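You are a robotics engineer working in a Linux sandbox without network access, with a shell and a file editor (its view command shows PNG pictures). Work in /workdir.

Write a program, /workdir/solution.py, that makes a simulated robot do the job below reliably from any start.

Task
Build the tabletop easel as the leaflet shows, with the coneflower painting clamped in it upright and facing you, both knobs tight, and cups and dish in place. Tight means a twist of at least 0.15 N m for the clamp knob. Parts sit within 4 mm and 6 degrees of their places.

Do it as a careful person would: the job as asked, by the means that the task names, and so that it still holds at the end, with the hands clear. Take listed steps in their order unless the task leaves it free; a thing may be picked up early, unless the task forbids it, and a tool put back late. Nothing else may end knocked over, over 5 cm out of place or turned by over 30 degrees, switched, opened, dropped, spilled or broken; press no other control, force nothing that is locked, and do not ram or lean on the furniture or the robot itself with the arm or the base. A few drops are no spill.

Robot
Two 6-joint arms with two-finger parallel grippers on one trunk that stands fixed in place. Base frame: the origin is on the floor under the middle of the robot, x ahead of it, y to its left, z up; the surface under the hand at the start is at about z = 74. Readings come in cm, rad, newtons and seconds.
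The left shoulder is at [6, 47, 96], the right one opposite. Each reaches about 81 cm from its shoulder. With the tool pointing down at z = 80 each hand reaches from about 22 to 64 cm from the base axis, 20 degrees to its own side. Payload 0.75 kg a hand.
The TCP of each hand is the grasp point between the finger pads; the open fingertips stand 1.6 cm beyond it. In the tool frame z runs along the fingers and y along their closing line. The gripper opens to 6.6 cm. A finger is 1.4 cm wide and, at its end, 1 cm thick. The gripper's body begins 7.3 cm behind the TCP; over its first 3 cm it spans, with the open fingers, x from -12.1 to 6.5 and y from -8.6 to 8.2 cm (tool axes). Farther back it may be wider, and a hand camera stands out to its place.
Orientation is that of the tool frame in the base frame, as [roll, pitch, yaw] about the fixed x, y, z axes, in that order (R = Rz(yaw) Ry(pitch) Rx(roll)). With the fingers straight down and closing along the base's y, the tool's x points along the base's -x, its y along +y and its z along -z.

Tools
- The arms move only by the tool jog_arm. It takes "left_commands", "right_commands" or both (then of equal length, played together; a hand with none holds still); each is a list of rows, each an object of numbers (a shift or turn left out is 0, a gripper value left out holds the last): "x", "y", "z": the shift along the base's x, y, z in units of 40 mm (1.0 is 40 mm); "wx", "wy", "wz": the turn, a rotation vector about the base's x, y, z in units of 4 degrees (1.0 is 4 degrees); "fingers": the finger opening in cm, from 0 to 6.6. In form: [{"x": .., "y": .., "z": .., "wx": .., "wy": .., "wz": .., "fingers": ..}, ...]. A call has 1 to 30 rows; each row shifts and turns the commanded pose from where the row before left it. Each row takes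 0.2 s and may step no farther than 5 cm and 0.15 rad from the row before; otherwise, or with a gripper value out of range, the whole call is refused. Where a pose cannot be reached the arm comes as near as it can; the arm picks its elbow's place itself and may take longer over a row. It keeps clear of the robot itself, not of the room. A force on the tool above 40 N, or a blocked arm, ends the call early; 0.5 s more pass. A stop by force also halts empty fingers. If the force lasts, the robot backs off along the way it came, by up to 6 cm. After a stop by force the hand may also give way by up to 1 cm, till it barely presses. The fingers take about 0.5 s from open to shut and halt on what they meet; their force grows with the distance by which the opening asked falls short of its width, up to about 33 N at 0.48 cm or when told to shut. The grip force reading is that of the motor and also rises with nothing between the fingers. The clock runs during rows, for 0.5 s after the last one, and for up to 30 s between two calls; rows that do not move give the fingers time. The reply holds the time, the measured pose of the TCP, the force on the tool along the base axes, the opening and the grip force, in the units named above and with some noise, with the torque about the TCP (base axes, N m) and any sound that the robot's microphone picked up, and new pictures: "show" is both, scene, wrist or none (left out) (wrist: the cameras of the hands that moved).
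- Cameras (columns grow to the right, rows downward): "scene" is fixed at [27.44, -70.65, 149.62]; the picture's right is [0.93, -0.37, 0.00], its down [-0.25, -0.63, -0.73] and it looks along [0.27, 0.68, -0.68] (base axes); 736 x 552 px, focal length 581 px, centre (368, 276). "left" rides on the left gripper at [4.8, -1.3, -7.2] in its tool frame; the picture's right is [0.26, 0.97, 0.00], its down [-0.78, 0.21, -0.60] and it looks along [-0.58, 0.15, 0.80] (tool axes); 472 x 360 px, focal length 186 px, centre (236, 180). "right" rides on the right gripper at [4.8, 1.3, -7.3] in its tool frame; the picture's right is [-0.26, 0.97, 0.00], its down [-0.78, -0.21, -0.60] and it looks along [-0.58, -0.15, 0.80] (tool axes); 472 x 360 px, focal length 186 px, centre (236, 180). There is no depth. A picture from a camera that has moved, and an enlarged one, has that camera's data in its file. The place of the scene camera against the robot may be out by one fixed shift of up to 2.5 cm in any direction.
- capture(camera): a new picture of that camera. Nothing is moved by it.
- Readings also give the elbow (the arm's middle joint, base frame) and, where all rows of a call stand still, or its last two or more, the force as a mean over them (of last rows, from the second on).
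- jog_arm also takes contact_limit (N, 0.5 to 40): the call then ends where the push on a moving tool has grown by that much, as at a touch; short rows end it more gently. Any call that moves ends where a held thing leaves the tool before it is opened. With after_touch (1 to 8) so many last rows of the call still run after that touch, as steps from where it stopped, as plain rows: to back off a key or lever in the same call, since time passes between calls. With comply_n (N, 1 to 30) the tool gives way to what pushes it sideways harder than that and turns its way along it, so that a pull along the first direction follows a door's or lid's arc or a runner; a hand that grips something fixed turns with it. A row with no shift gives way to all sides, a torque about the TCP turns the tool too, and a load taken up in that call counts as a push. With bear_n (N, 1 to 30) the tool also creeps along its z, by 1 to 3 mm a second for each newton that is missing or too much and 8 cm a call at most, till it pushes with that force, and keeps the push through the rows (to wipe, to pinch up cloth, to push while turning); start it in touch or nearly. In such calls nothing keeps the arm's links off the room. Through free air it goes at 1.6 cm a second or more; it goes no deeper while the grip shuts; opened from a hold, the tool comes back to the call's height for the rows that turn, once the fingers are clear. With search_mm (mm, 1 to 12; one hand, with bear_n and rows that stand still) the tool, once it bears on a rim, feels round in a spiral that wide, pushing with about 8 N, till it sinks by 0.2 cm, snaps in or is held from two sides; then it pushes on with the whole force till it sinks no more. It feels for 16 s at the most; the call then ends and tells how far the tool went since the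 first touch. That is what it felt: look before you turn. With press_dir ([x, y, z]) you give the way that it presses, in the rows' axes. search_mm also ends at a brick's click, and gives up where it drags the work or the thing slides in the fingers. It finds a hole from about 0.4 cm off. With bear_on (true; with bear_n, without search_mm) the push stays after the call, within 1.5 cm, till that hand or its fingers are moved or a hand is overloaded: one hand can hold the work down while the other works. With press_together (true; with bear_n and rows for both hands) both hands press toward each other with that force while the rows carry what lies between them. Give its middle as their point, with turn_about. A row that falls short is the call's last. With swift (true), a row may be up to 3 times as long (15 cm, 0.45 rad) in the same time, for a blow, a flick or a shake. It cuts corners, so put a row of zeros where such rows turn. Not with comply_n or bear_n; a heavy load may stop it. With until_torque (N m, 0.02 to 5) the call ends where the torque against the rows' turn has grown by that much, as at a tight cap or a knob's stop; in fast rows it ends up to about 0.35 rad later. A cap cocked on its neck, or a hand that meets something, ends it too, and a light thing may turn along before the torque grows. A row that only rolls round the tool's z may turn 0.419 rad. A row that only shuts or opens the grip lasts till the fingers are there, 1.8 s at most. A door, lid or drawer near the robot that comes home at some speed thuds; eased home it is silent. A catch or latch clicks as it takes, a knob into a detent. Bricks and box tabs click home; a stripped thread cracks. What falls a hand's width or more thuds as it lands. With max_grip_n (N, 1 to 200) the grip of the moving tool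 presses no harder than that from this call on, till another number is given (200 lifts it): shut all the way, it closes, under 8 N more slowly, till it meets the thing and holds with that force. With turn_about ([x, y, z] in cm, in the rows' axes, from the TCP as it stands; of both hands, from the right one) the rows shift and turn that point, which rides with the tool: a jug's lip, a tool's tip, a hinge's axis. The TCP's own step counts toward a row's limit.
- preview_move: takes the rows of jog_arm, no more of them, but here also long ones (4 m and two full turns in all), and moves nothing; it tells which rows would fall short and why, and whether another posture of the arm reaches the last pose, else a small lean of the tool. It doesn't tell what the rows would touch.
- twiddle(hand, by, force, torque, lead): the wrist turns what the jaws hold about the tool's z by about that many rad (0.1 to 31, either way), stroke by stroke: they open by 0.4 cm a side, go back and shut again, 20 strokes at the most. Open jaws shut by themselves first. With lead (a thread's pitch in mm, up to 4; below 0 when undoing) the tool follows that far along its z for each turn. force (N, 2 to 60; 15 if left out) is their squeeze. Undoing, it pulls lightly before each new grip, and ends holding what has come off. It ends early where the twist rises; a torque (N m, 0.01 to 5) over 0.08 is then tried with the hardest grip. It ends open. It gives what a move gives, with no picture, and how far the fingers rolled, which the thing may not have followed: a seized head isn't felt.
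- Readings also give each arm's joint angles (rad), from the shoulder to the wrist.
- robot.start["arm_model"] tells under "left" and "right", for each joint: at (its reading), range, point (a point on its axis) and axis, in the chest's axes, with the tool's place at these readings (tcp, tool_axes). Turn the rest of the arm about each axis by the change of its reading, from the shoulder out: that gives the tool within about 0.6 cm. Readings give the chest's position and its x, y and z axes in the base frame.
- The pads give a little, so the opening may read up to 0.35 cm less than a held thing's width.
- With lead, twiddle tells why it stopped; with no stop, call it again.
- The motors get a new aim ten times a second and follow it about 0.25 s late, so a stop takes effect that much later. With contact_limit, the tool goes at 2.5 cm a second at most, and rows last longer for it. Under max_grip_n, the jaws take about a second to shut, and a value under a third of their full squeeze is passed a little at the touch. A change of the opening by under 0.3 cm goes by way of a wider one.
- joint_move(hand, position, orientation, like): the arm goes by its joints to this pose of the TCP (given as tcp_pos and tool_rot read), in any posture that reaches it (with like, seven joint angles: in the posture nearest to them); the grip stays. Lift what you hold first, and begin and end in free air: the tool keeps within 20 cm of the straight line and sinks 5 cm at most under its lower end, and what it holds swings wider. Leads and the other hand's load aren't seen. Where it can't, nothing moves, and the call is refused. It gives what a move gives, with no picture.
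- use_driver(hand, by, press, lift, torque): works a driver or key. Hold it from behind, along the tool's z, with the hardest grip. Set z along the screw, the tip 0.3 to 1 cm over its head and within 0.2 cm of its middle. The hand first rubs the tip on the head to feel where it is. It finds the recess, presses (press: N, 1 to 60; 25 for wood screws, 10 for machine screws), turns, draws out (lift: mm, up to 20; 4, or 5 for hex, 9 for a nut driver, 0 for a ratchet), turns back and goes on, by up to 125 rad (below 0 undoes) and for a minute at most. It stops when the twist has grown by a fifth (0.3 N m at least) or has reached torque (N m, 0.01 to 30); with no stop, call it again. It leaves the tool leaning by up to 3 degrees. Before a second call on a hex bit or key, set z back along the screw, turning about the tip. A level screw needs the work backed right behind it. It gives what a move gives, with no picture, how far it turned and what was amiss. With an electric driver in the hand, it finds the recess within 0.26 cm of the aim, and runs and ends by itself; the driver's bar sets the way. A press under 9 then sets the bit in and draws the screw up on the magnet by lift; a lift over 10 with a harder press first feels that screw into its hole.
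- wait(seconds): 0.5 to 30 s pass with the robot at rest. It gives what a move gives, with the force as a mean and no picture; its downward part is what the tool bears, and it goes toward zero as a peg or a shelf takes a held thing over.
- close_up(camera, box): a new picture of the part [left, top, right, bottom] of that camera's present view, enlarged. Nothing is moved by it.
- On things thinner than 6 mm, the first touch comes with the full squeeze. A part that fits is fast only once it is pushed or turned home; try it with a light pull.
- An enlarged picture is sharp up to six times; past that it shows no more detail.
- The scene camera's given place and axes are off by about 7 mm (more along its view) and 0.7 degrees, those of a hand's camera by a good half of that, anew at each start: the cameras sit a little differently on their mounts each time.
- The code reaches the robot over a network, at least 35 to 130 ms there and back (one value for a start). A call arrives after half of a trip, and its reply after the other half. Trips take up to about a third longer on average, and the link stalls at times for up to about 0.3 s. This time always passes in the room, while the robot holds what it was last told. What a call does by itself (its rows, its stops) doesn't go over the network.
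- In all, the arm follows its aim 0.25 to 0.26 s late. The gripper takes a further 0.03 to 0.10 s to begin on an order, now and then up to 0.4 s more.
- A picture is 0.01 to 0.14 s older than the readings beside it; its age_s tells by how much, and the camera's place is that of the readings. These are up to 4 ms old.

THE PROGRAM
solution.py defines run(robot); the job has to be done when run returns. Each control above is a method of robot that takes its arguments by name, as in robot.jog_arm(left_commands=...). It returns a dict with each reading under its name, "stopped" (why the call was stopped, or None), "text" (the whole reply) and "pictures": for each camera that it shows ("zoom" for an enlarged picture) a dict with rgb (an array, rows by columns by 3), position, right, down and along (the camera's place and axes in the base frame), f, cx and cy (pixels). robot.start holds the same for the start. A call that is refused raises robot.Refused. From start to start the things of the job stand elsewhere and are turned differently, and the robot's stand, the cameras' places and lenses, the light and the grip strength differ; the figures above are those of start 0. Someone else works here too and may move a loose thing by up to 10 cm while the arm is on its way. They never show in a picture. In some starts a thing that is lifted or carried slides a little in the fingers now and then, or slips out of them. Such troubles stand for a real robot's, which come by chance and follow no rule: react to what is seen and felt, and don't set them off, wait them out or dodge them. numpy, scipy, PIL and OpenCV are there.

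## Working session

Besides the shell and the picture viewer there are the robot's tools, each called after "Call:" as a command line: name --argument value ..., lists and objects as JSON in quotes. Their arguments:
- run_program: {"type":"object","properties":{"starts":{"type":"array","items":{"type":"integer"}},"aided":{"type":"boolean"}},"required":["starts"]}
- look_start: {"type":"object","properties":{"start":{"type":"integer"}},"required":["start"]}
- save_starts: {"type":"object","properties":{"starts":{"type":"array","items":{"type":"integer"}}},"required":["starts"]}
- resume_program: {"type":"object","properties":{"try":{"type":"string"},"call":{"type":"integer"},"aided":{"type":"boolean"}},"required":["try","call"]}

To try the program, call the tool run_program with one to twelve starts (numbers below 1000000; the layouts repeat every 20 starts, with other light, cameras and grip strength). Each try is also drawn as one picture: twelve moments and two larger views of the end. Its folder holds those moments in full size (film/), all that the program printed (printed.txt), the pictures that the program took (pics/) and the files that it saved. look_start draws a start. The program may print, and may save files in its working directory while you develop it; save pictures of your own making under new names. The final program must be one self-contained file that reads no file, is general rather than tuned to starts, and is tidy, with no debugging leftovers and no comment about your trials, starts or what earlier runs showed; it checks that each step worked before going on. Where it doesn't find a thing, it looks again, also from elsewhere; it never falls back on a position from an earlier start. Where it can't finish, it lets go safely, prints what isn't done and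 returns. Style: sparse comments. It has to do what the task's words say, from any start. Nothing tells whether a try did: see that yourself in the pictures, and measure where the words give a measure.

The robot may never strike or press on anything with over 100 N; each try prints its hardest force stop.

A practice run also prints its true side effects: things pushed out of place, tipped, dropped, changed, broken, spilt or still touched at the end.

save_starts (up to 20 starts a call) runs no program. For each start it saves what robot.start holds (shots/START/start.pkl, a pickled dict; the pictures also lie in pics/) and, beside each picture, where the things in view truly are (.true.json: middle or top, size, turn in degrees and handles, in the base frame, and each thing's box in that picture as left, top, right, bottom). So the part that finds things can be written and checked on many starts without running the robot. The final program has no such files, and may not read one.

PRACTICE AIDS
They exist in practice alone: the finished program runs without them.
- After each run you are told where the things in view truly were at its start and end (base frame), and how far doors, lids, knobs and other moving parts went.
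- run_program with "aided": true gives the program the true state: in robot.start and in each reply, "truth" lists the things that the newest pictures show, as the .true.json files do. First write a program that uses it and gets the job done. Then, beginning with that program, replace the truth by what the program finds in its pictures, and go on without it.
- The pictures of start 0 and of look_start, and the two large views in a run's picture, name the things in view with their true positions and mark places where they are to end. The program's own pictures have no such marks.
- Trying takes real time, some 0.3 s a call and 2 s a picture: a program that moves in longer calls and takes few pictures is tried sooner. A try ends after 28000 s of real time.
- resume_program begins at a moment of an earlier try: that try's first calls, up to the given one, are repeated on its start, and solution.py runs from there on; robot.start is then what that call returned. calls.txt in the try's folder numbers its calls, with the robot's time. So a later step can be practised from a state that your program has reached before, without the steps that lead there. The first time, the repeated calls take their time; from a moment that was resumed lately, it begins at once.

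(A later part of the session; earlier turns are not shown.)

View /workdir/runs/001_start0/pics/001_zoom.png

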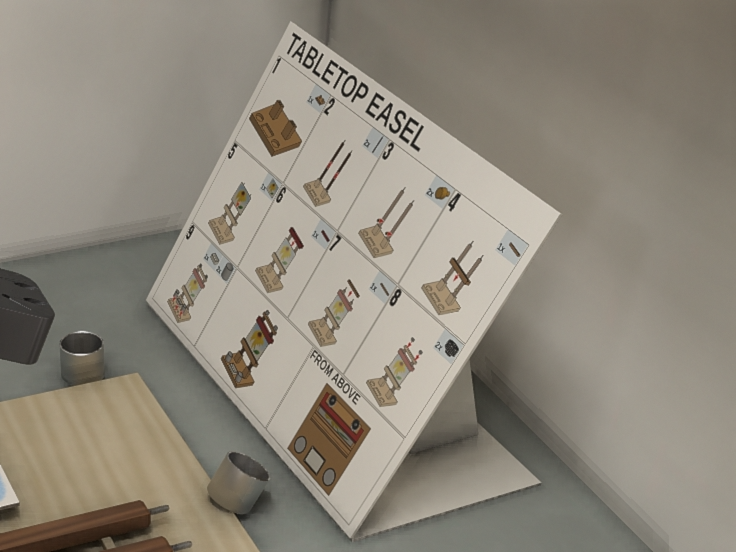

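View /workdir/runs/001_start0/pics/008_zoom.png

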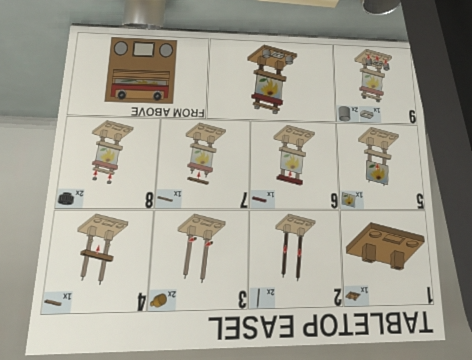

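View /workdir/runs/001_start0/pics/009_zoom.png

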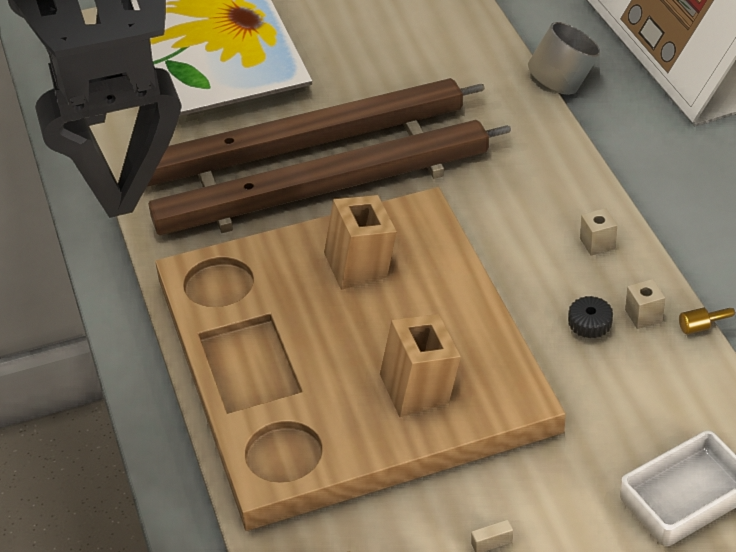

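View /workdir/runs/001_start0/pics/010_zoom.png

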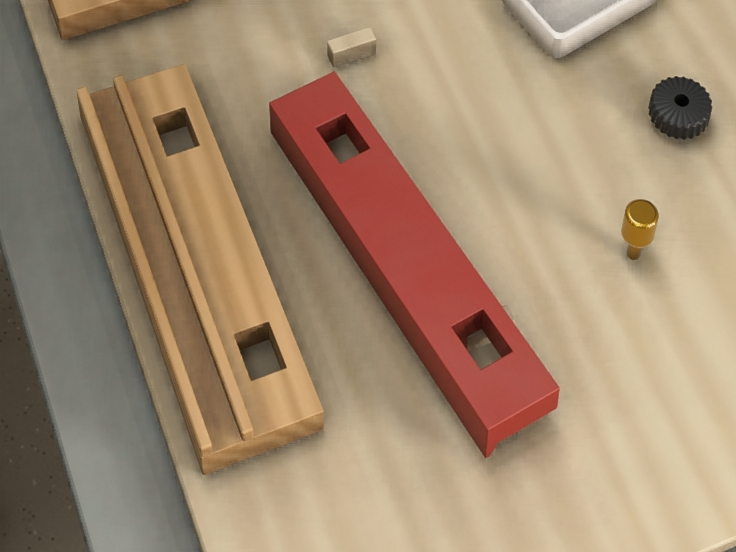

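View /workdir/runs/001_start0/film.png

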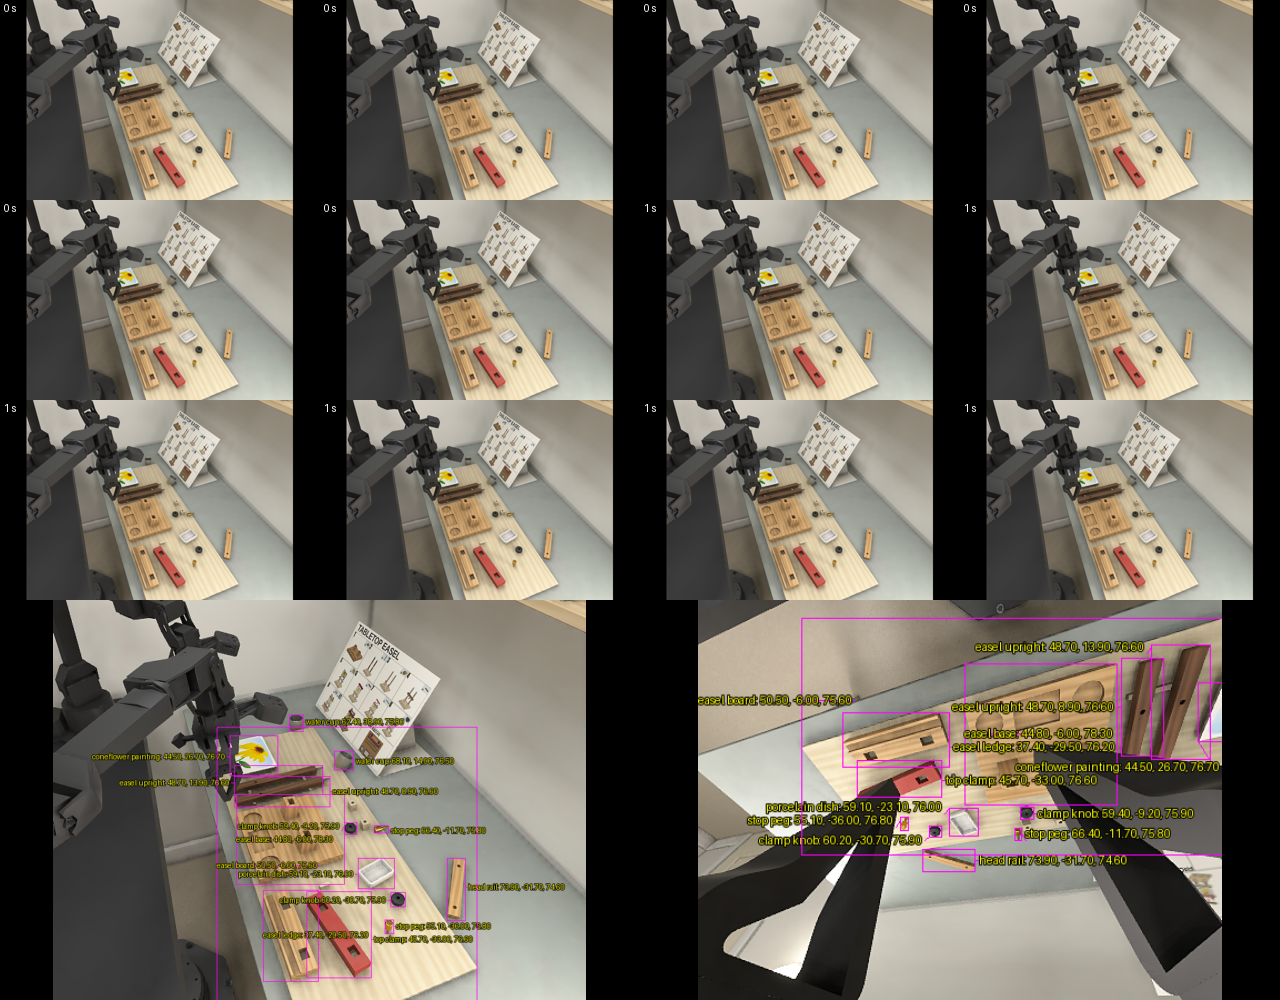

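```bash
cd /workdir; ls shots/1 shots/1/pics; cat > mont.py <<'E'
import sys,cv2,numpy as np
def mont(ims,cols,scale=1):
    h=max(i.shape[0] for i in ims);w=max(i.shape[1] for i in ims)
    rows=(len(ims)+cols-1)//cols
    M=np.zeros((rows*h,cols*w,3),np.uint8)
    for k,i in enumerate(ims):
        M[k//cols*h:k//cols*h+i.shape[0],k%cols*w:k%cols*w+i.shape[1]]=i
    if scale!=1: M=cv2.resize(M,None,fx=scale,fy=scale,interpolation=cv2.INTER_AREA if scale<1 else cv2.INTER_CUBIC)
    return M
if __name__=='__main__':
    out,cols,scale=sys.argv[1],int(sys.argv[2]),float(sys.argv[3])
    ims=[]
    for f in sys.argv[4:]:
        i=cv2.imread(f); cv2.putText(i,'/'.join(f.split('/')[-3:])[-34:],(3,14),0,.45,(0,255,255),1); ims.append(i)
    cv2.imwrite(out,mont(ims,cols,scale))
E
mkdir -p v
python3 mont.py v/a.png 2 1 shots/{1,2,3,4}/pics/000_scene.png
python3 mont.py v/b.png 2 1 shots/{5,6,7,8}/pics/000_scene.png
python3 - <<'E'
import pickle,json
import numpy as np
T={}
for s in range(20):
    d=pickle.load(open(f'shots/{s}/start.pkl','rb'))
    th={}
    seen=[]
    for c in ('scene','left','right'):
        for t in json.load(open(f'shots/{s}/pics/000_{c}.true.json'))['things']:
            k=(t['name'],tuple(t['centre']))
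            if k not in seen: seen.append(k); T.setdefault(t['name'],[]).append((s,t))
    print(s,d['left_tcp_pos'],d['right_tcp_pos'],d['chest position'],np.round(d['pictures']['scene']['position'],1),d['pictures']['scene']['f'],d['pictures']['left']['f'],len(seen))
for n,l in T.items():
    print(n)
    for s,t in l: print('  ',s,t['centre'],t['size'] if t['size']!=l[0][1]['size'] or s==0 else '',t['yaw'],t['tilt'])
E
```

```text
shots/1:
pics
start.pkl

shots/1/pics:
000_left.json
000_left.png
000_left.true.json
000_right.json
000_right.png
000_right.true.json
000_scene.json
000_scene.png
000_scene.true.json
0 [31.82, 15.3, 102.31] [32.03, -14.84, 103.85] [-0.0, -0.01, 96.01] [ 27.4 -70.6 149.6] 581.1 186.5 15
1 [30.82, 17.28, 107.81] [33.03, -12.3, 102.51] [0.0, 0.01, 95.99] [ 16.9  45.5 170. ] 580.3 186.5 15
2 [32.02, 14.94, 104.86] [33.63, -10.49, 103.24] [0.0, 0.01, 96.01] [ -1.1 -55.4 193.4] 758.3 186.5 15
3 [41.6, 37.19, 103.44] [35.06, -3.56, 96.74] [-0.0, -0.01, 96.01] [-17.7 -80.2 222.4] 758.3 186.5 15
4 [37.35, 25.7, 99.99] [34.55, -6.42, 96.78] [0.0, 0.0, 96.0] [  2.  -71.6 187.4] 736.6 186.5 15
5 [43.18, 33.48, 99.94] [28.64, -3.28, 104.32] [-0.0, 0.03, 96.01] [-13.2 -52.6 195.6] 748.9 186.5 16
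6 [38.0, 33.53, 105.82] [34.97, -3.98, 96.77] [0.01, 0.02, 96.0] [  6.5  39.1 218.3] 758.3 186.5 15
7 [41.68, 34.88, 108.64] [34.76, -5.64, 99.56] [0.01, -0.01, 96.0] [-18.2 -82.5 220.6] 758.3 186.5 15
8 [36.03, 21.01, 102.82] [34.23, -8.33, 102.41] [-0.01, 0.0, 96.01] [  0.5 -77.4 181.1] 739.3 186.5 16
9 [31.89, 27.06, 107.97] [35.0, -4.03, 96.76] [-0.0, -0.0, 96.0] [-32.7 -61.8 224.9] 758.3 186.5 15
10 [31.34, 16.37, 104.17] [33.03, -12.19, 102.58] [-0.01, 0.0, 95.99] [ 16.  -97.5 157.5] 758.3 186.5 15
11 [31.76, 15.55, 102.54] [34.55, -6.89, 103.01] [0.01, 0.0, 96.02] [  4.  -67.4 197.1] 754.0 186.5 15
12 [30.26, 18.35, 109.15] [33.93, -9.35, 96.83] [0.02, -0.02, 96.0] [ 15.8 -90.6 173.7] 758.3 186.5 15
13 [43.67, 34.72, 99.04] [34.92, -4.37, 96.76] [-0.01, -0.0, 96.0] [ 29.3 -15.7 183.8] 547.4 186.5 16
14 [40.28, 23.44, 102.48] [32.64, -13.35, 105.92] [-0.0, -0.01, 96.01] [-10.8 -59.8 192.9] 758.3 186.5 16
15 [32.3, 14.23, 102.26] [31.11, -73.11, 102.55] [-0.01, -0.01, 96.01] [-24.3 -90.9 189.5] 758.3 186.5 15
16 [36.86, 19.65, 102.97] [39.5, -13.12, 96.86] [-0.0, 0.02, 96.0] [  6.1 -50.1 164.8] 553.2 186.5 15
17 [35.81, 26.75, 105.21] [35.29, -0.86, 99.29] [-0.0, -0.01, 96.03] [ 10.8   6.9 212.7] 758.3 186.5 15
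18 [39.7, 28.49, 105.85] [34.45, -7.22, 96.89] [-0.01, 0.0, 95.98] [ 18.7  27.6 181.5] 572.9 186.5 15
19 [37.55, 18.12, 99.69] [27.02, -10.24, 108.43] [-0.01, 0.0, 96.01] [-15.6 -93.6 203.6] 758.3 186.5 15
easel base
   0 [44.8, -6.0, 78.3] [21.0, 19.3, 6.3] -90.0 0
   1 [44.5, -6.6, 78.3]  -91.0 0
   2 [44.3, -6.0, 78.3]  -90.0 0
   3 [39.9, -1.0, 78.3]  -90.0 0
   4 [39.9, -1.0, 78.3]  -90.0 0
   5 [39.2, 1.7, 78.3]  -90.0 0
   6 [39.9, 9.0, 78.3]  -90.0 0
   7 [39.8, 7.2, 78.3]  -89.0 0
   8 [39.8, -1.0, 78.3]  -90.0 0
   9 [39.8, 9.0, 78.3]  -90.0 0
   10 [41.2, -2.0, 78.3]  176.0 0
   11 [37.9, -3.3, 78.3]  -176.0 0
   12 [39.9, -1.0, 78.3]  -90.0 0
   13 [44.9, -6.0, 78.3]  -90.0 0
   14 [39.9, -1.0, 78.3]  -90.0 0
   15 [43.5, -5.9, 78.3]  -91.0 0
   16 [38.0, -2.9, 78.3]  -91.0 0
   17 [38.9, 4.3, 78.3]  -90.0 0
   18 [38.3, 8.2, 78.3]  10.0 0
   19 [39.8, 9.0, 78.3]  -90.0 0
easel upright
   0 [48.7, 13.9, 76.6] [2.0, 1.4, 25.4] -90.0 90
   0 [48.7, 8.9, 76.6] [2.0, 1.4, 25.4] -90.0 90
   1 [48.6, 13.2, 76.6]  -91.0 90
   1 [48.6, 8.2, 76.6]  -91.0 90
   2 [48.3, 13.9, 76.6]  -90.0 90
   2 [48.3, 8.9, 76.6]  -90.0 90
   3 [43.7, 18.9, 76.6]  -90.0 90
   3 [43.7, 13.9, 76.6]  -90.0 90
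   4 [43.7, 18.9, 76.6]  -90.0 90
   4 [43.7, 13.9, 76.6]  -90.0 90
   5 [43.1, 21.6, 76.6]  -90.0 90
   5 [43.1, 16.6, 76.6]  -90.0 90
   6 [43.7, 28.9, 76.6]  -90.0 90
   6 [43.7, 23.9, 76.6]  -90.0 90
   7 [43.2, 27.2, 76.6]  -89.0 90
   7 [43.3, 22.2, 76.6]  -89.0 90
   8 [43.7, 18.9, 76.6]  -90.0 90
   8 [43.7, 13.9, 76.6]  -90.0 90
   9 [43.7, 28.9, 76.6]  -90.0 90
   9 [43.7, 23.9, 76.6]  -90.0 90
   10 [43.7, 18.9, 76.6]  -90.0 90
   10 [43.7, 13.9, 76.6]  -90.0 90
   11 [43.7, 18.9, 76.6]  -90.0 90
   11 [43.7, 13.9, 76.6]  -90.0 90
   12 [43.7, 18.9, 76.6]  -90.0 90
   12 [43.7, 13.9, 76.6]  -90.0 90
   13 [48.7, 13.9, 76.6]  -90.0 90
   13 [48.7, 8.9, 76.6]  -90.0 90
   14 [43.7, 18.9, 76.6]  -90.0 90
   14 [43.7, 13.9, 76.6]  -90.0 90
   15 [47.8, 13.9, 76.6]  -91.0 90
   15 [47.7, 8.9, 76.6]  -91.0 90
   16 [42.1, 17.0, 76.6]  -91.0 90
   16 [42.0, 12.0, 76.6]  -91.0 90
   17 [42.6, 24.2, 76.6]  -90.0 90
   17 [42.6, 19.2, 76.6]  -90.0 90
   18 [43.7, 28.9, 76.6]  -90.0 90
   18 [43.7, 23.9, 76.6]  -90.0 90
   19 [43.7, 28.9, 76.6]  -90.0 90
   19 [43.7, 23.9, 76.6]  -90.0 90
stop peg
   0 [55.1, -36.0, 76.8] [1.4, 1.4, 3.5] 53.0 0
   0 [66.4, -11.7, 75.8] [1.4, 1.4, 3.5] -93.0 90
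   1 [64.1, 9.8, 76.8]  42.0 0
   1 [70.6, -34.5, 75.7]  -66.0 0
   2 [44.1, 17.4, 76.8]  106.0 0
   2 [56.4, 5.0, 76.8]  65.0 0
   3 [63.1, 4.6, 75.7]  98.0 0
   3 [40.7, 22.3, 76.8]  -74.0 0
   4 [55.5, -18.0, 76.8]  50.0 0
   4 [33.8, -15.6, 76.8]  -151.0 0
   5 [53.1, -18.0, 76.8]  63.0 0
   5 [65.5, -3.0, 75.7]  -100.0 0
   6 [53.1, 5.9, 76.8]  -71.0 0
   6 [59.7, -20.7, 76.8]  62.0 0
   7 [53.2, -3.3, 76.8]  -163.0 0
   7 [57.8, 8.3, 76.8]  109.0 0
   8 [43.6, -14.2, 76.8]  72.0 0
   8 [61.9, 13.5, 76.8]  -48.0 0
   9 [60.4, -4.2, 76.8]  169.0 0
   9 [44.1, -10.7, 76.8]  -89.0 0
   10 [28.2, 18.0, 75.7]  113.0 0
   10 [60.6, 14.6, 76.8]  72.0 0
   11 [51.3, 28.5, 76.8]  150.0 0
   11 [62.8, -28.7, 75.7]  -45.0 0
   12 [56.5, 5.8, 76.8]  -60.0 0
   12 [52.5, 2.5, 76.8]  -19.0 0
   13 [56.7, 27.0, 76.8]  -102.0 0
   13 [32.9, 2.0, 75.7]  86.0 0
   14 [65.2, 27.8, 75.7]  -175.0 0
   14 [64.0, -16.0, 75.7]  70.0 0
   15 [70.2, -22.2, 75.7]  75.0 0
   15 [68.8, -27.8, 75.7]  78.0 0
   16 [46.3, 27.2, 76.8]  65.0 0
   16 [59.6, 17.9, 76.8]  48.0 0
   17 [59.5, -18.2, 76.8]  120.0 0
   17 [40.1, 31.1, 76.8]  158.0 0
   18 [58.8, 24.3, 76.8]  141.0 0
   18 [61.4, -14.0, 76.8]  59.0 0
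   19 [62.4, -11.2, 75.7]  174.0 0
   19 [46.3, 33.9, 76.8]  69.0 0
water cup
   0 [62.4, 38.9, 75.8] [4.2, 4.2, 3.6] 91.0 0
   0 [68.1, 14.9, 76.5] [4.2, 4.2, 3.6] 41.0 30
   1 [67.1, 34.3, 76.9]  -63.0 0
   1 [53.5, 39.3, 75.8]  31.0 0
   2 [65.3, 37.2, 76.5]  95.0 26
   2 [53.9, 25.3, 76.9]  175.0 0
   3 [63.0, 44.2, 75.8]  26.0 0
   3 [51.5, 28.6, 76.9]  -64.0 0
   4 [54.1, 47.0, 75.8]  -142.0 0
   4 [63.7, 17.0, 76.4]  -10.0 21
   5 [62.6, 24.2, 76.5]  139.0 28
   5 [45.1, 49.6, 75.8]  34.0 0
   6 [49.3, 43.8, 76.9]  -92.0 0
   6 [63.8, 26.9, 76.4]  -53.0 20
   7 [61.2, 25.1, 76.9]  145.0 0
   7 [62.6, 43.9, 76.4]  145.0 23
   8 [59.2, 42.2, 76.5]  174.0 29
   8 [34.4, 39.1, 76.9]  29.0 0
   9 [59.8, 48.6, 76.9]  -90.0 0
   9 [51.3, 38.0, 76.9]  176.0 0
   10 [50.1, 30.6, 76.9]  -45.0 0
   10 [63.2, 9.3, 76.5]  121.0 29
   11 [61.7, 40.4, 76.9]  85.0 0
   11 [60.6, 34.3, 76.9]  -11.0 0
   12 [51.3, 45.0, 75.8]  -64.0 0
   12 [61.1, 26.1, 76.9]  -93.0 0
   13 [60.5, 41.8, 75.8]  -54.0 0
   13 [49.0, 38.3, 75.8]  -6.0 0
   14 [63.4, 17.4, 76.5]  77.0 25
   14 [50.7, 29.3, 76.9]  79.0 0
   15 [65.6, 13.4, 76.9]  177.0 0
   15 [54.6, 22.8, 76.9]  105.0 0
   16 [60.6, 44.4, 75.8]  166.0 0
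   16 [58.1, 25.4, 76.9]  82.0 0
   17 [58.7, 39.7, 76.9]  84.0 0
   17 [60.1, 25.7, 76.9]  175.0 0
   18 [59.7, 37.9, 76.9]  -38.0 0
   18 [65.2, 13.2, 75.8]  -167.0 0
   19 [53.3, 14.5, 76.9]  84.0 0
   19 [64.0, 22.9, 76.3]  124.0 18
easel ledge
   0 [37.4, -29.5, 76.2] [17.6, 5.1, 2.3] -90.0 0
   1 [34.6, -39.5, 76.2]  88.0 0
   2 [36.8, -29.5, 76.2]  -90.0 0
   3 [31.8, -22.7, 76.2]  100.0 0
   4 [31.9, -29.7, 76.2]  68.0 0
   5 [32.4, -29.4, 76.2]  99.0 0
   6 [31.9, -14.0, 76.2]  89.0 0
   7 [35.3, -20.9, 76.2]  -90.0 0
   8 [34.3, -31.2, 76.2]  -80.0 0
   9 [32.4, -14.5, 76.2]  -90.0 0
   10 [32.4, -24.5, 76.2]  -90.0 0
   11 [32.4, -24.5, 76.2]  -90.0 0
   12 [32.4, -24.5, 76.2]  -90.0 0
   13 [34.1, -26.7, 76.2]  92.0 0
   14 [32.2, -30.3, 76.2]  65.0 0
   15 [35.8, -33.7, 76.2]  60.0 0
   16 [31.6, -31.9, 76.2]  90.0 0
   17 [31.6, -19.3, 76.2]  -90.0 0
   18 [32.4, -14.5, 76.2]  -90.0 0
   19 [33.7, -15.0, 76.2]  112.0 0
coneflower painting
   0 [44.5, 26.7, 76.7] [16.0, 11.0, 0.4] -90.0 0
   1 [61.1, 22.4, 75.3]  -163.0 0
   2 [44.2, 26.7, 76.7]  -90.0 0
   3 [39.5, 31.7, 76.7]  -90.0 0
   4 [39.5, 31.7, 76.7]  -90.0 0
   5 [39.0, 34.4, 76.7]  -90.0 0
   6 [39.5, 41.7, 76.7]  -90.0 0
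   7 [38.7, 39.9, 76.7]  -89.0 0
   8 [47.9, 42.9, 75.1]  72.0 6
   9 [39.5, 41.7, 76.7]  -90.0 0
   10 [39.5, 31.7, 76.7]  -90.0 0
   11 [39.5, 31.7, 76.7]  -90.0 0
   12 [39.5, 31.7, 76.7]  -90.0 0
   13 [44.5, 26.7, 76.7]  -90.0 0
   14 [50.6, 42.1, 75.2]  95.0 7
   15 [43.9, 26.8, 76.7]  -91.0 0
   16 [38.0, 29.8, 76.7]  -91.0 0
   17 [43.8, 47.1, 75.2]  -41.0 6
   18 [50.2, 54.9, 75.0]  -97.0 5
   19 [47.8, 55.8, 74.8]  3.0 6
top clamp
   0 [45.7, -33.0, 76.6] [17.6, 3.4, 2.3] -81.0 2
   1 [53.0, -35.9, 75.9]  -23.0 12
   2 [46.9, -29.5, 76.7]  -90.0 0
   3 [51.2, -19.7, 75.9]  -155.0 12
   4 [42.5, -24.5, 76.7]  -90.0 0
   5 [41.8, -21.8, 76.7]  -90.0 0
   6 [40.1, -21.2, 76.5]  -80.0 10
   7 [43.1, -16.2, 76.7]  -89.0 0
   8 [51.8, -32.5, 75.9]  74.0 12
   9 [46.9, -22.6, 75.9]  -68.0 12
   10 [42.5, -24.5, 76.7]  -90.0 0
   11 [40.5, -32.8, 76.6]  -92.0 11
   12 [43.1, -28.4, 76.6]  -100.0 2
   13 [45.4, -36.4, 76.6]  -76.0 11
   14 [42.5, -24.5, 76.7]  -90.0 0
   15 [45.7, -29.4, 76.7]  -91.0 0
   16 [40.3, -26.4, 76.7]  -91.0 0
   17 [41.7, -19.2, 76.7]  -90.0 0
   18 [39.6, -20.5, 75.9]  90.0 12
   19 [42.5, -14.5, 76.7]  -90.0 0
head rail
   0 [73.9, -31.7, 74.6] [15.0, 2.4, 1.2] 51.0 0
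   1 [64.7, -31.8, 75.7]  -85.0 0
   2 [57.3, -22.6, 75.7]  -26.0 0
   3 [53.0, -33.6, 75.7]  -174.0 0
   4 [58.4, -34.0, 75.7]  -160.0 0
   5 [53.2, -24.3, 75.7]  174.0 0
   6 [52.4, -13.7, 75.7]  24.0 0
   7 [57.3, -11.2, 75.7]  12.0 0
   8 [72.0, -23.5, 74.6]  -146.0 0
   9 [61.9, -16.3, 75.7]  -89.0 0
   10 [54.9, -31.3, 75.7]  -168.0 0
   11 [49.5, -24.5, 75.7]  -90.0 0
   12 [49.5, -24.5, 75.7]  -90.0 0
   13 [54.5, -29.5, 75.7]  -90.0 0
   14 [65.8, -32.1, 74.6]  87.0 0
   15 [52.7, -29.6, 75.7]  -91.0 0
   16 [56.0, -17.4, 75.7]  -173.0 0
   17 [51.4, -20.5, 75.7]  -119.0 0
   18 [50.0, -17.8, 75.7]  -101.0 0
   19 [49.5, -14.5, 75.7]  -90.0 0
porcelain dish
   0 [59.1, -23.1, 76.0] [6.6, 4.4, 1.8] 12.0 0
   1 [69.3, -12.4, 75.5]  9.0 10
   2 [71.4, -27.2, 74.9]  150.0 0
   3 [65.3, -4.9, 75.5]  -45.0 9
   4 [52.1, -24.3, 76.0]  45.0 0
   5 [67.0, -15.6, 74.9]  -159.0 0
   6 [58.2, -1.2, 76.0]  -158.0 0
   7 [63.8, -22.7, 75.8]  -140.0 13
   8 [35.4, -16.9, 76.0]  49.0 0
   9 [54.3, -4.3, 76.0]  -70.0 0
   10 [66.8, -20.3, 74.9]  74.0 0
   11 [57.1, -10.1, 76.0]  109.0 0
   12 [64.4, -17.9, 74.9]  92.0 0
   13 [63.4, -34.7, 76.0]  -128.0 0
   14 [67.4, -8.0, 74.9]  57.0 0
   15 [61.4, -26.4, 76.0]  106.0 0
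   16 [62.9, -29.7, 75.5]  171.0 10
   17 [64.8, -4.1, 75.5]  -143.0 8
   18 [64.7, -5.0, 75.5]  -127.0 10
   19 [65.9, -17.1, 75.5]  -158.0 12
clamp knob
   0 [59.4, -9.2, 75.9] [2.7, 2.7, 1.6] -13.0 0
   0 [60.2, -30.7, 75.9] [2.7, 2.7, 1.6] 39.0 0
   1 [48.0, 17.5, 75.9]  148.0 0
   1 [58.7, -23.2, 75.9]  69.0 0
   2 [69.5, -18.5, 74.8]  -179.0 0
   2 [63.9, 5.3, 75.9]  13.0 0
   3 [54.5, -10.5, 75.9]  -120.0 0
   4 [61.5, 24.0, 75.9]  163.0 0
   4 [65.4, -17.6, 74.8]  25.0 0
   5 [59.4, 15.8, 75.9]  128.0 0
   5 [53.6, -6.4, 75.9]  -180.0 0
   6 [61.1, 20.4, 75.9]  -36.0 0
   6 [66.9, 9.0, 74.8]  -90.0 0
   7 [58.9, 13.5, 75.9]  109.0 0
   7 [53.5, 9.8, 75.9]  -115.0 0
   8 [54.7, -2.4, 75.9]  160.0 0
   8 [63.5, -4.7, 74.8]  117.0 0
   9 [59.7, 31.8, 75.9]  -70.0 0
   9 [65.8, 10.2, 74.8]  -23.0 0
   10 [30.5, 23.1, 75.9]  -169.0 0
   10 [47.7, -18.9, 75.9]  -154.0 0
   11 [63.5, 8.4, 74.8]  -24.0 0
   11 [57.7, 0.2, 75.9]  179.0 0
   12 [55.4, -20.9, 75.9]  -92.0 0
   12 [63.2, -29.1, 75.0]  -152.0 38
   13 [64.3, 30.5, 75.9]  7.0 0
   13 [68.8, 15.9, 75.2]  89.0 90
   14 [26.9, -0.1, 74.8]  -157.0 0
   14 [64.2, 5.3, 75.2]  -93.0 90
   15 [64.7, -12.3, 75.9]  23.0 0
   15 [72.1, -17.8, 74.8]  -14.0 0
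   16 [58.4, 1.2, 75.9]  159.0 0
   16 [61.1, -6.0, 75.2]  -69.0 90
   17 [65.5, 32.8, 74.8]  176.0 0
   17 [54.2, -6.7, 75.9]  112.0 0
   18 [55.0, 10.3, 75.9]  112.0 0
   18 [54.3, -3.3, 75.9]  -30.0 0
   19 [60.6, -4.8, 75.9]  78.0 0
   19 [66.3, -6.7, 74.8]  -156.0 0
easel board
   0 [50.5, -6.0, 75.6] [84.0, 33.0, 3.3] -90.0 0
   1 [50.2, -6.7, 75.6]  -91.0 0
   2 [50.0, -6.0, 75.6]  -90.0 0
   3 [45.5, -1.0, 75.6]  -90.0 0
   4 [45.5, -1.0, 75.6]  -90.0 0
   5 [44.9, 1.7, 75.6]  -90.0 0
   6 [45.5, 9.0, 75.6]  -90.0 0
   7 [45.5, 7.3, 75.6]  -89.0 0
   8 [45.5, -1.0, 75.6]  -90.0 0
   9 [45.5, 9.0, 75.6]  -90.0 0
   10 [45.5, -1.0, 75.6]  -90.0 0
   11 [45.5, -1.0, 75.6]  -90.0 0
   12 [45.5, -1.0, 75.6]  -90.0 0
   13 [50.5, -6.0, 75.6]  -90.0 0
   14 [45.5, -1.0, 75.6]  -90.0 0
   15 [49.2, -6.0, 75.6]  -91.0 0
   16 [43.6, -2.9, 75.6]  -91.0 0
   17 [44.5, 4.3, 75.6]  -90.0 0
   18 [45.5, 9.0, 75.6]  -90.0 0
   19 [45.5, 9.0, 75.6]  -90.0 0
tabletop easel leaflet
   3 [77.8, 31.4, 87.3]  -88.0 0
   5 [80.0, 36.0, 87.3]  -93.0 0
   8 [74.7, 32.5, 87.3]  -90.0 0
   13 [84.8, 28.7, 87.3]  -85.0 0
   14 [78.4, 36.2, 87.3]  -90.0 0
```

View /workdir/v/a.png

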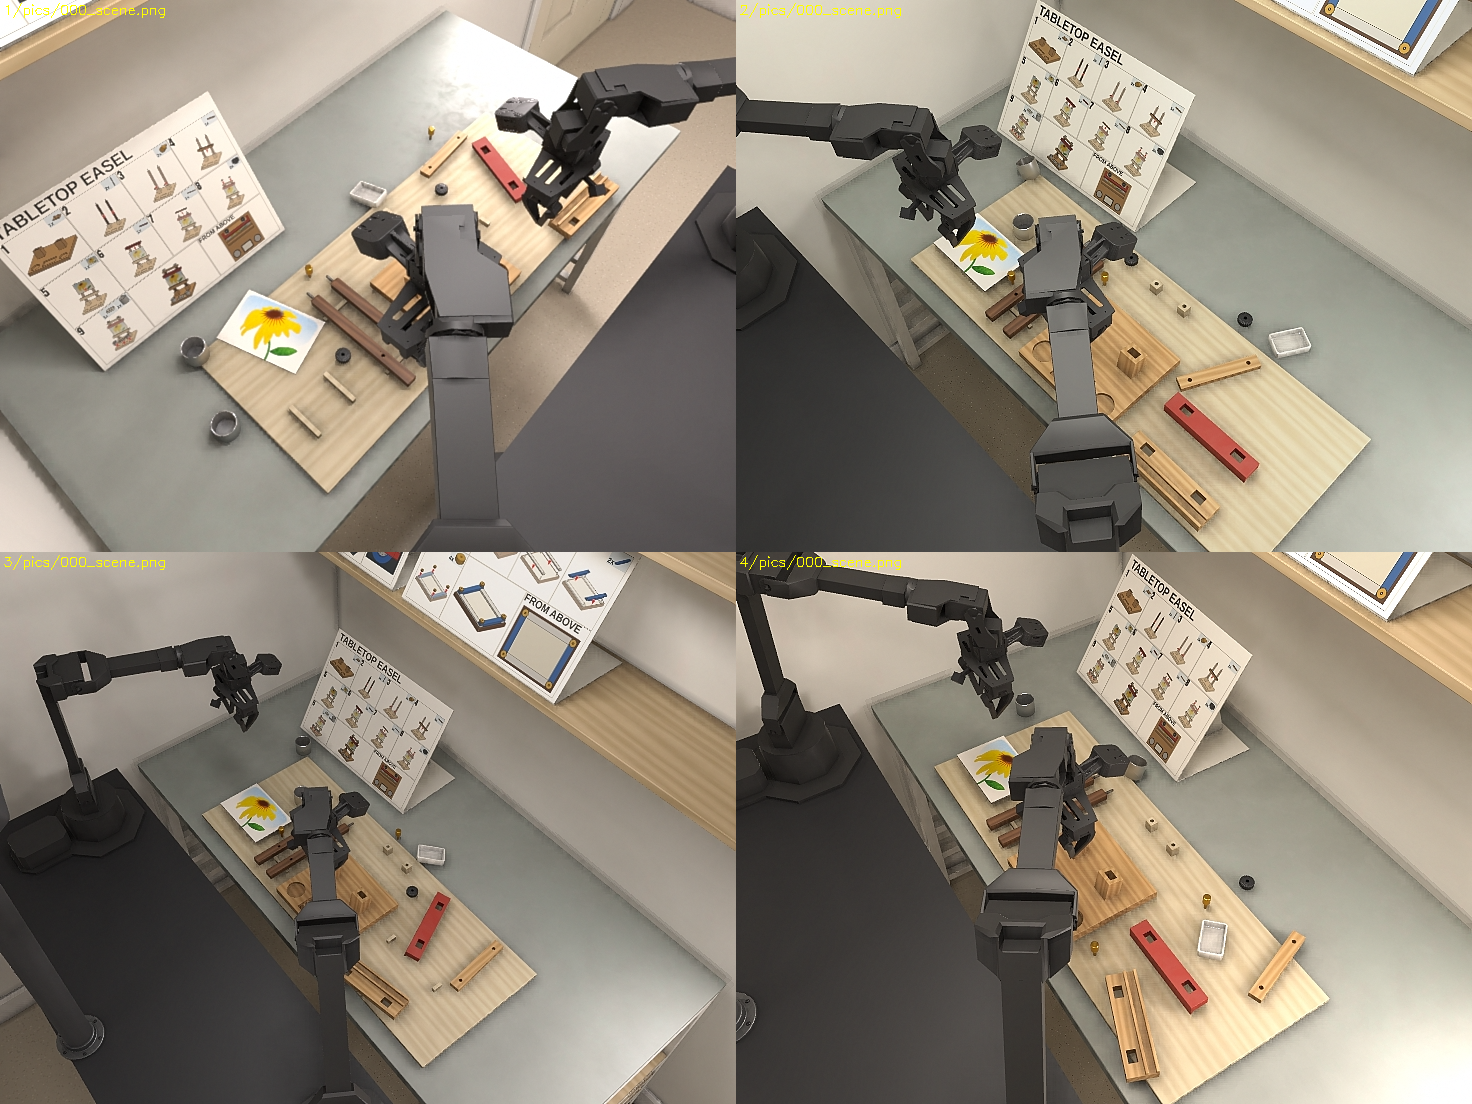

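```bash
cd /workdir; python3 mont.py v/a.png 2 1 shots/{10,11,18,13}/pics/000_scene.png
python3 mont.py v/b.png 2 1 shots/{8,14,17,19}/pics/000_scene.png
```

```text
(no output)
```

View /workdir/v/a.png

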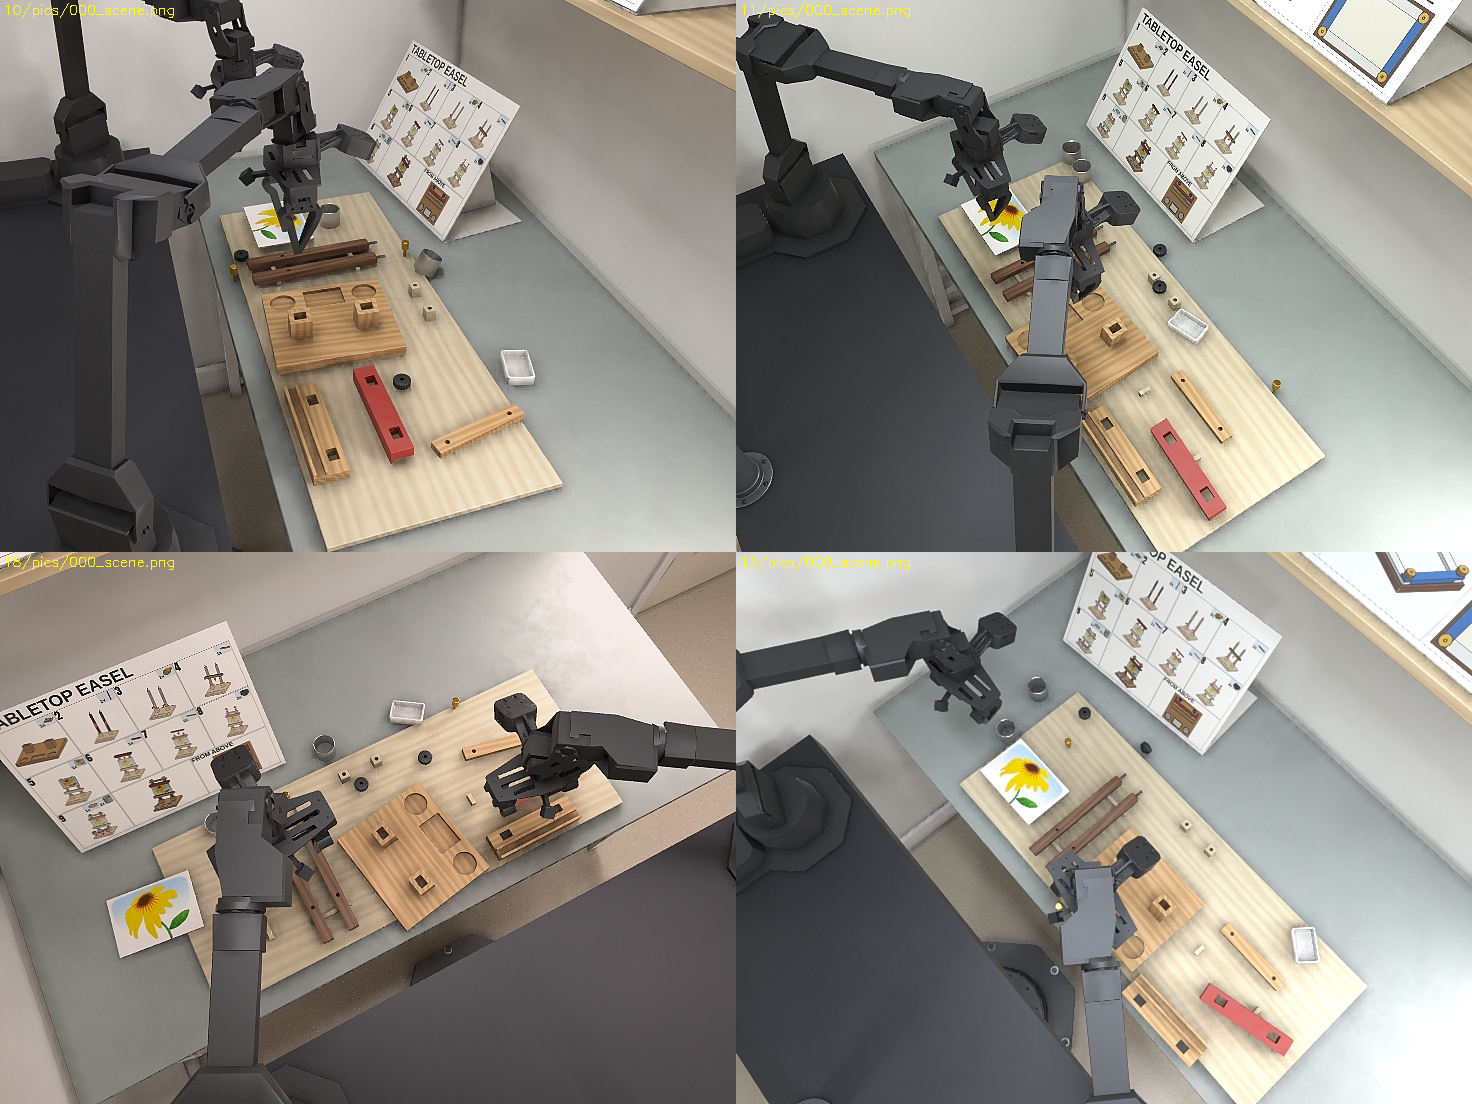

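View /workdir/v/b.png

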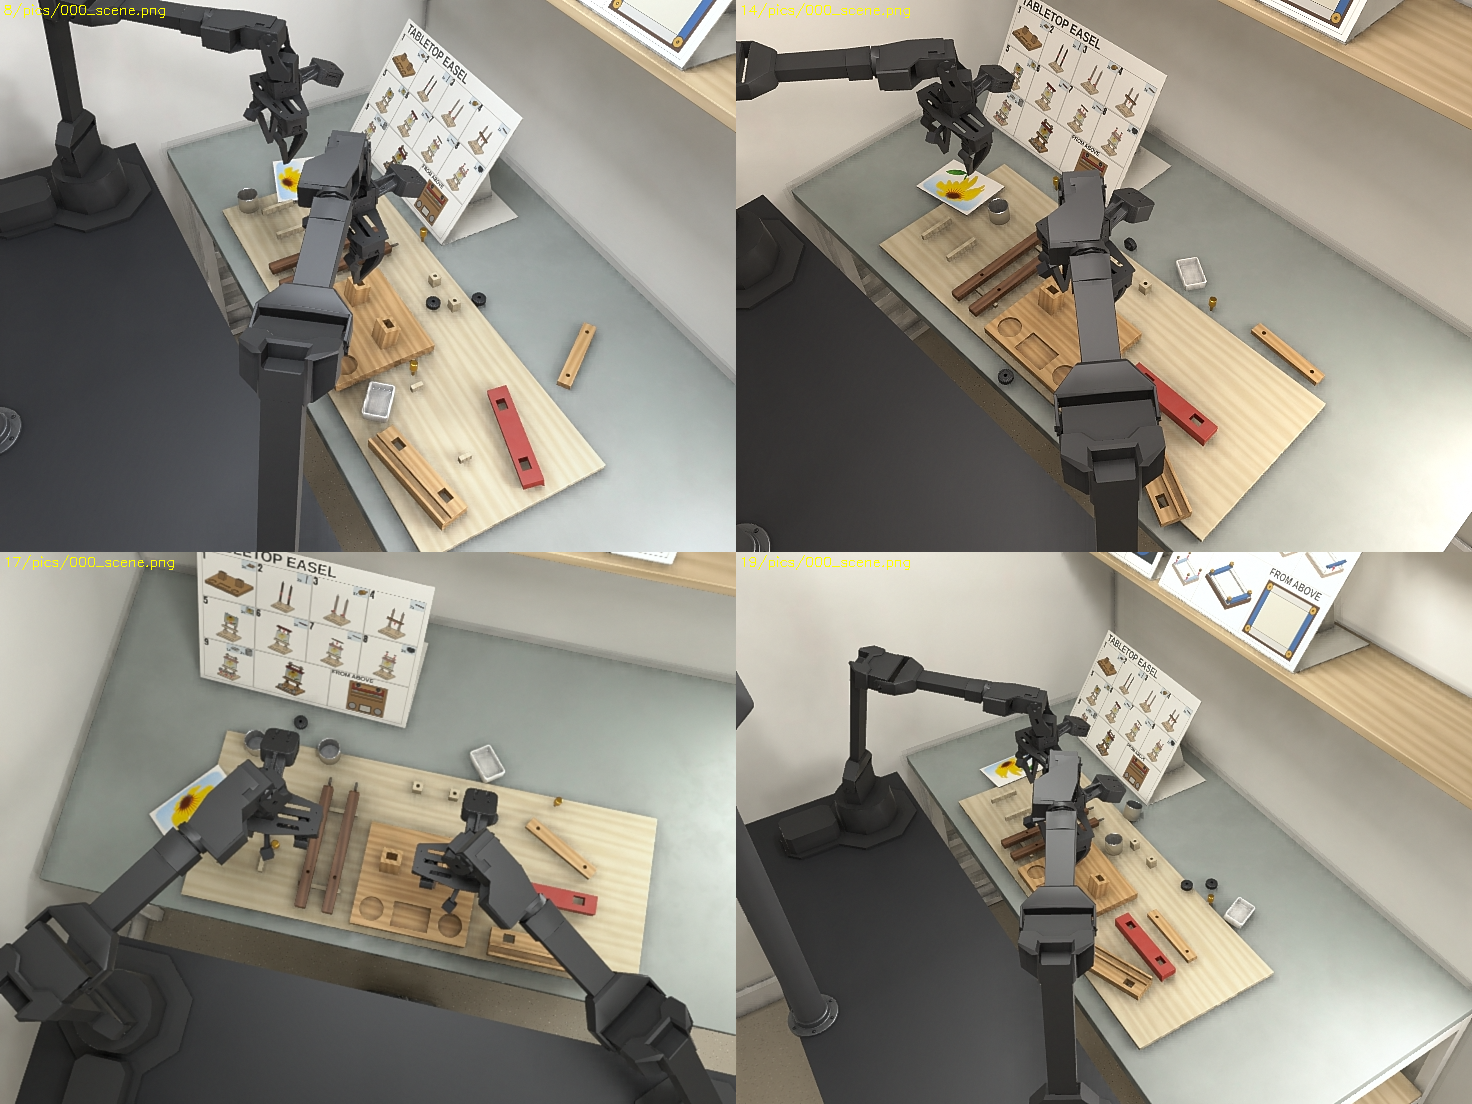

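```bash
cd /workdir; cat > helper_test.py <<'E'
X=5
E
cat > solution.py <<'E'
import os,sys,time
import numpy as np
def run(robot):
    print(os.getcwd(), os.listdir('.'), sys.version, os.cpu_count())
    import cv2, scipy
    print(cv2.__version__, scipy.__version__, np.__version__)
    t=time.time()
    for b in ([195,5,320,99],[310,20,435,114],[195,55,320,149],[300,75,425,169]):
        robot.close_up(camera='scene', box=b)
        print(time.time()-t)
    for c in ((228,75),(285,85),(340,97),(393,108),(235,115),(290,130),(365,148),(283,40),(338,53),(393,65)):
        robot.close_up(camera='scene', box=[c[0]-32,c[1]-24,c[0]+32,c[1]+24])
    r=robot.capture(camera='left'); print(r['text'], r.keys())
E
```

```text
(no output)
```

Call:
run_program --starts '[17]'

```text
start 17: the program ran to its end; ended at 2 s after 15 calls; force stops 0; side effects: none; picture: runs/003_start17/film.png
truly, at the start (base frame, cm): easel base middle [38.9, 4.3, 78.3], turned -90.0 degrees; easel upright middle [42.6, 24.2, 76.6], turned -90.0 degrees; stop peg middle [59.5, -18.2, 76.8], turned 120.0 degrees; water cup middle [58.7, 39.7, 76.9], turned 84.0 degrees; easel upright middle [42.6, 19.2, 76.6], turned -90.0 degrees; stop peg middle [40.1, 31.1, 76.8], turned 158.0 degrees; water cup middle [60.1, 25.7, 76.9], turned 175.0 degrees; easel ledge middle [31.6, -19.3, 76.2], turned -90.0 degrees; coneflower painting middle [43.8, 47.1, 75.2], turned -41.0 degrees; top clamp middle [41.7, -19.2, 76.7], turned -90.0 degrees; head rail middle [51.4, -20.5, 75.7], turned -119.0 degrees; porcelain dish middle [64.8, -4.1, 75.5], turned -143.0 degrees; clamp knob middle [65.5, 32.8, 74.8], turned 176.0 degrees; clamp knob middle [54.2, -6.7, 75.9], turned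 112.0 degrees; easel board middle [44.5, 4.3, 75.6], turned -90.0 degrees
truly, at the end (base frame, cm): easel base middle [38.9, 4.3, 78.3], turned -90.0 degrees; easel upright middle [42.6, 24.2, 76.6], turned -90.0 degrees; stop peg middle [59.5, -18.2, 76.8], turned 120.0 degrees; water cup middle [58.7, 39.7, 76.9], turned 84.0 degrees; easel upright middle [42.6, 19.2, 76.6], turned -90.0 degrees; stop peg middle [40.1, 31.1, 76.8], turned 158.0 degrees; water cup middle [60.1, 25.7, 76.9], turned 175.0 degrees; easel ledge middle [31.6, -19.3, 76.2], turned -90.0 degrees; coneflower painting middle [43.8, 47.1, 75.2], turned -41.0 degrees; top clamp middle [41.7, -19.2, 76.7], turned -90.0 degrees; head rail middle [51.4, -20.5, 75.7], turned -119.0 degrees; porcelain dish middle [64.8, -4.1, 75.5], turned -143.0 degrees; clamp knob middle [65.5, 32.8, 74.8], turned 176.0 degrees; clamp knob middle [54.2, -6.7, 75.9], turned 112.0 degrees; easel board middle [44.5, 4.3, 75.6], turned -90.0 degrees
/workdir/runs/003_start17 ['.link', 'solution.py', 'printed.txt', 'pics'] 3.13.15 (main, Aug  5 2026, 12:25:43) [GCC 15.3.0] 2
4.12.0 1.16.1 2.3.5
1.6717798709869385
3.1260488033294678
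4.393846273422241
5.40580940246582
taken dict_keys(['stopped', 'text', 'taken', 'pictures'])
```

```bash
cd /workdir; rm helper_test.py; ls runs; python3 mont.py v/a.png 3 0.7 runs/003_start17/pics/0{12,13,14,05,06,07}_zoom.png;python3 mont.py v/b.png 2 0.8 runs/003_start17/pics/0{08,09,10,11}_zoom.png
```

```text
001_start0
003_start17
```

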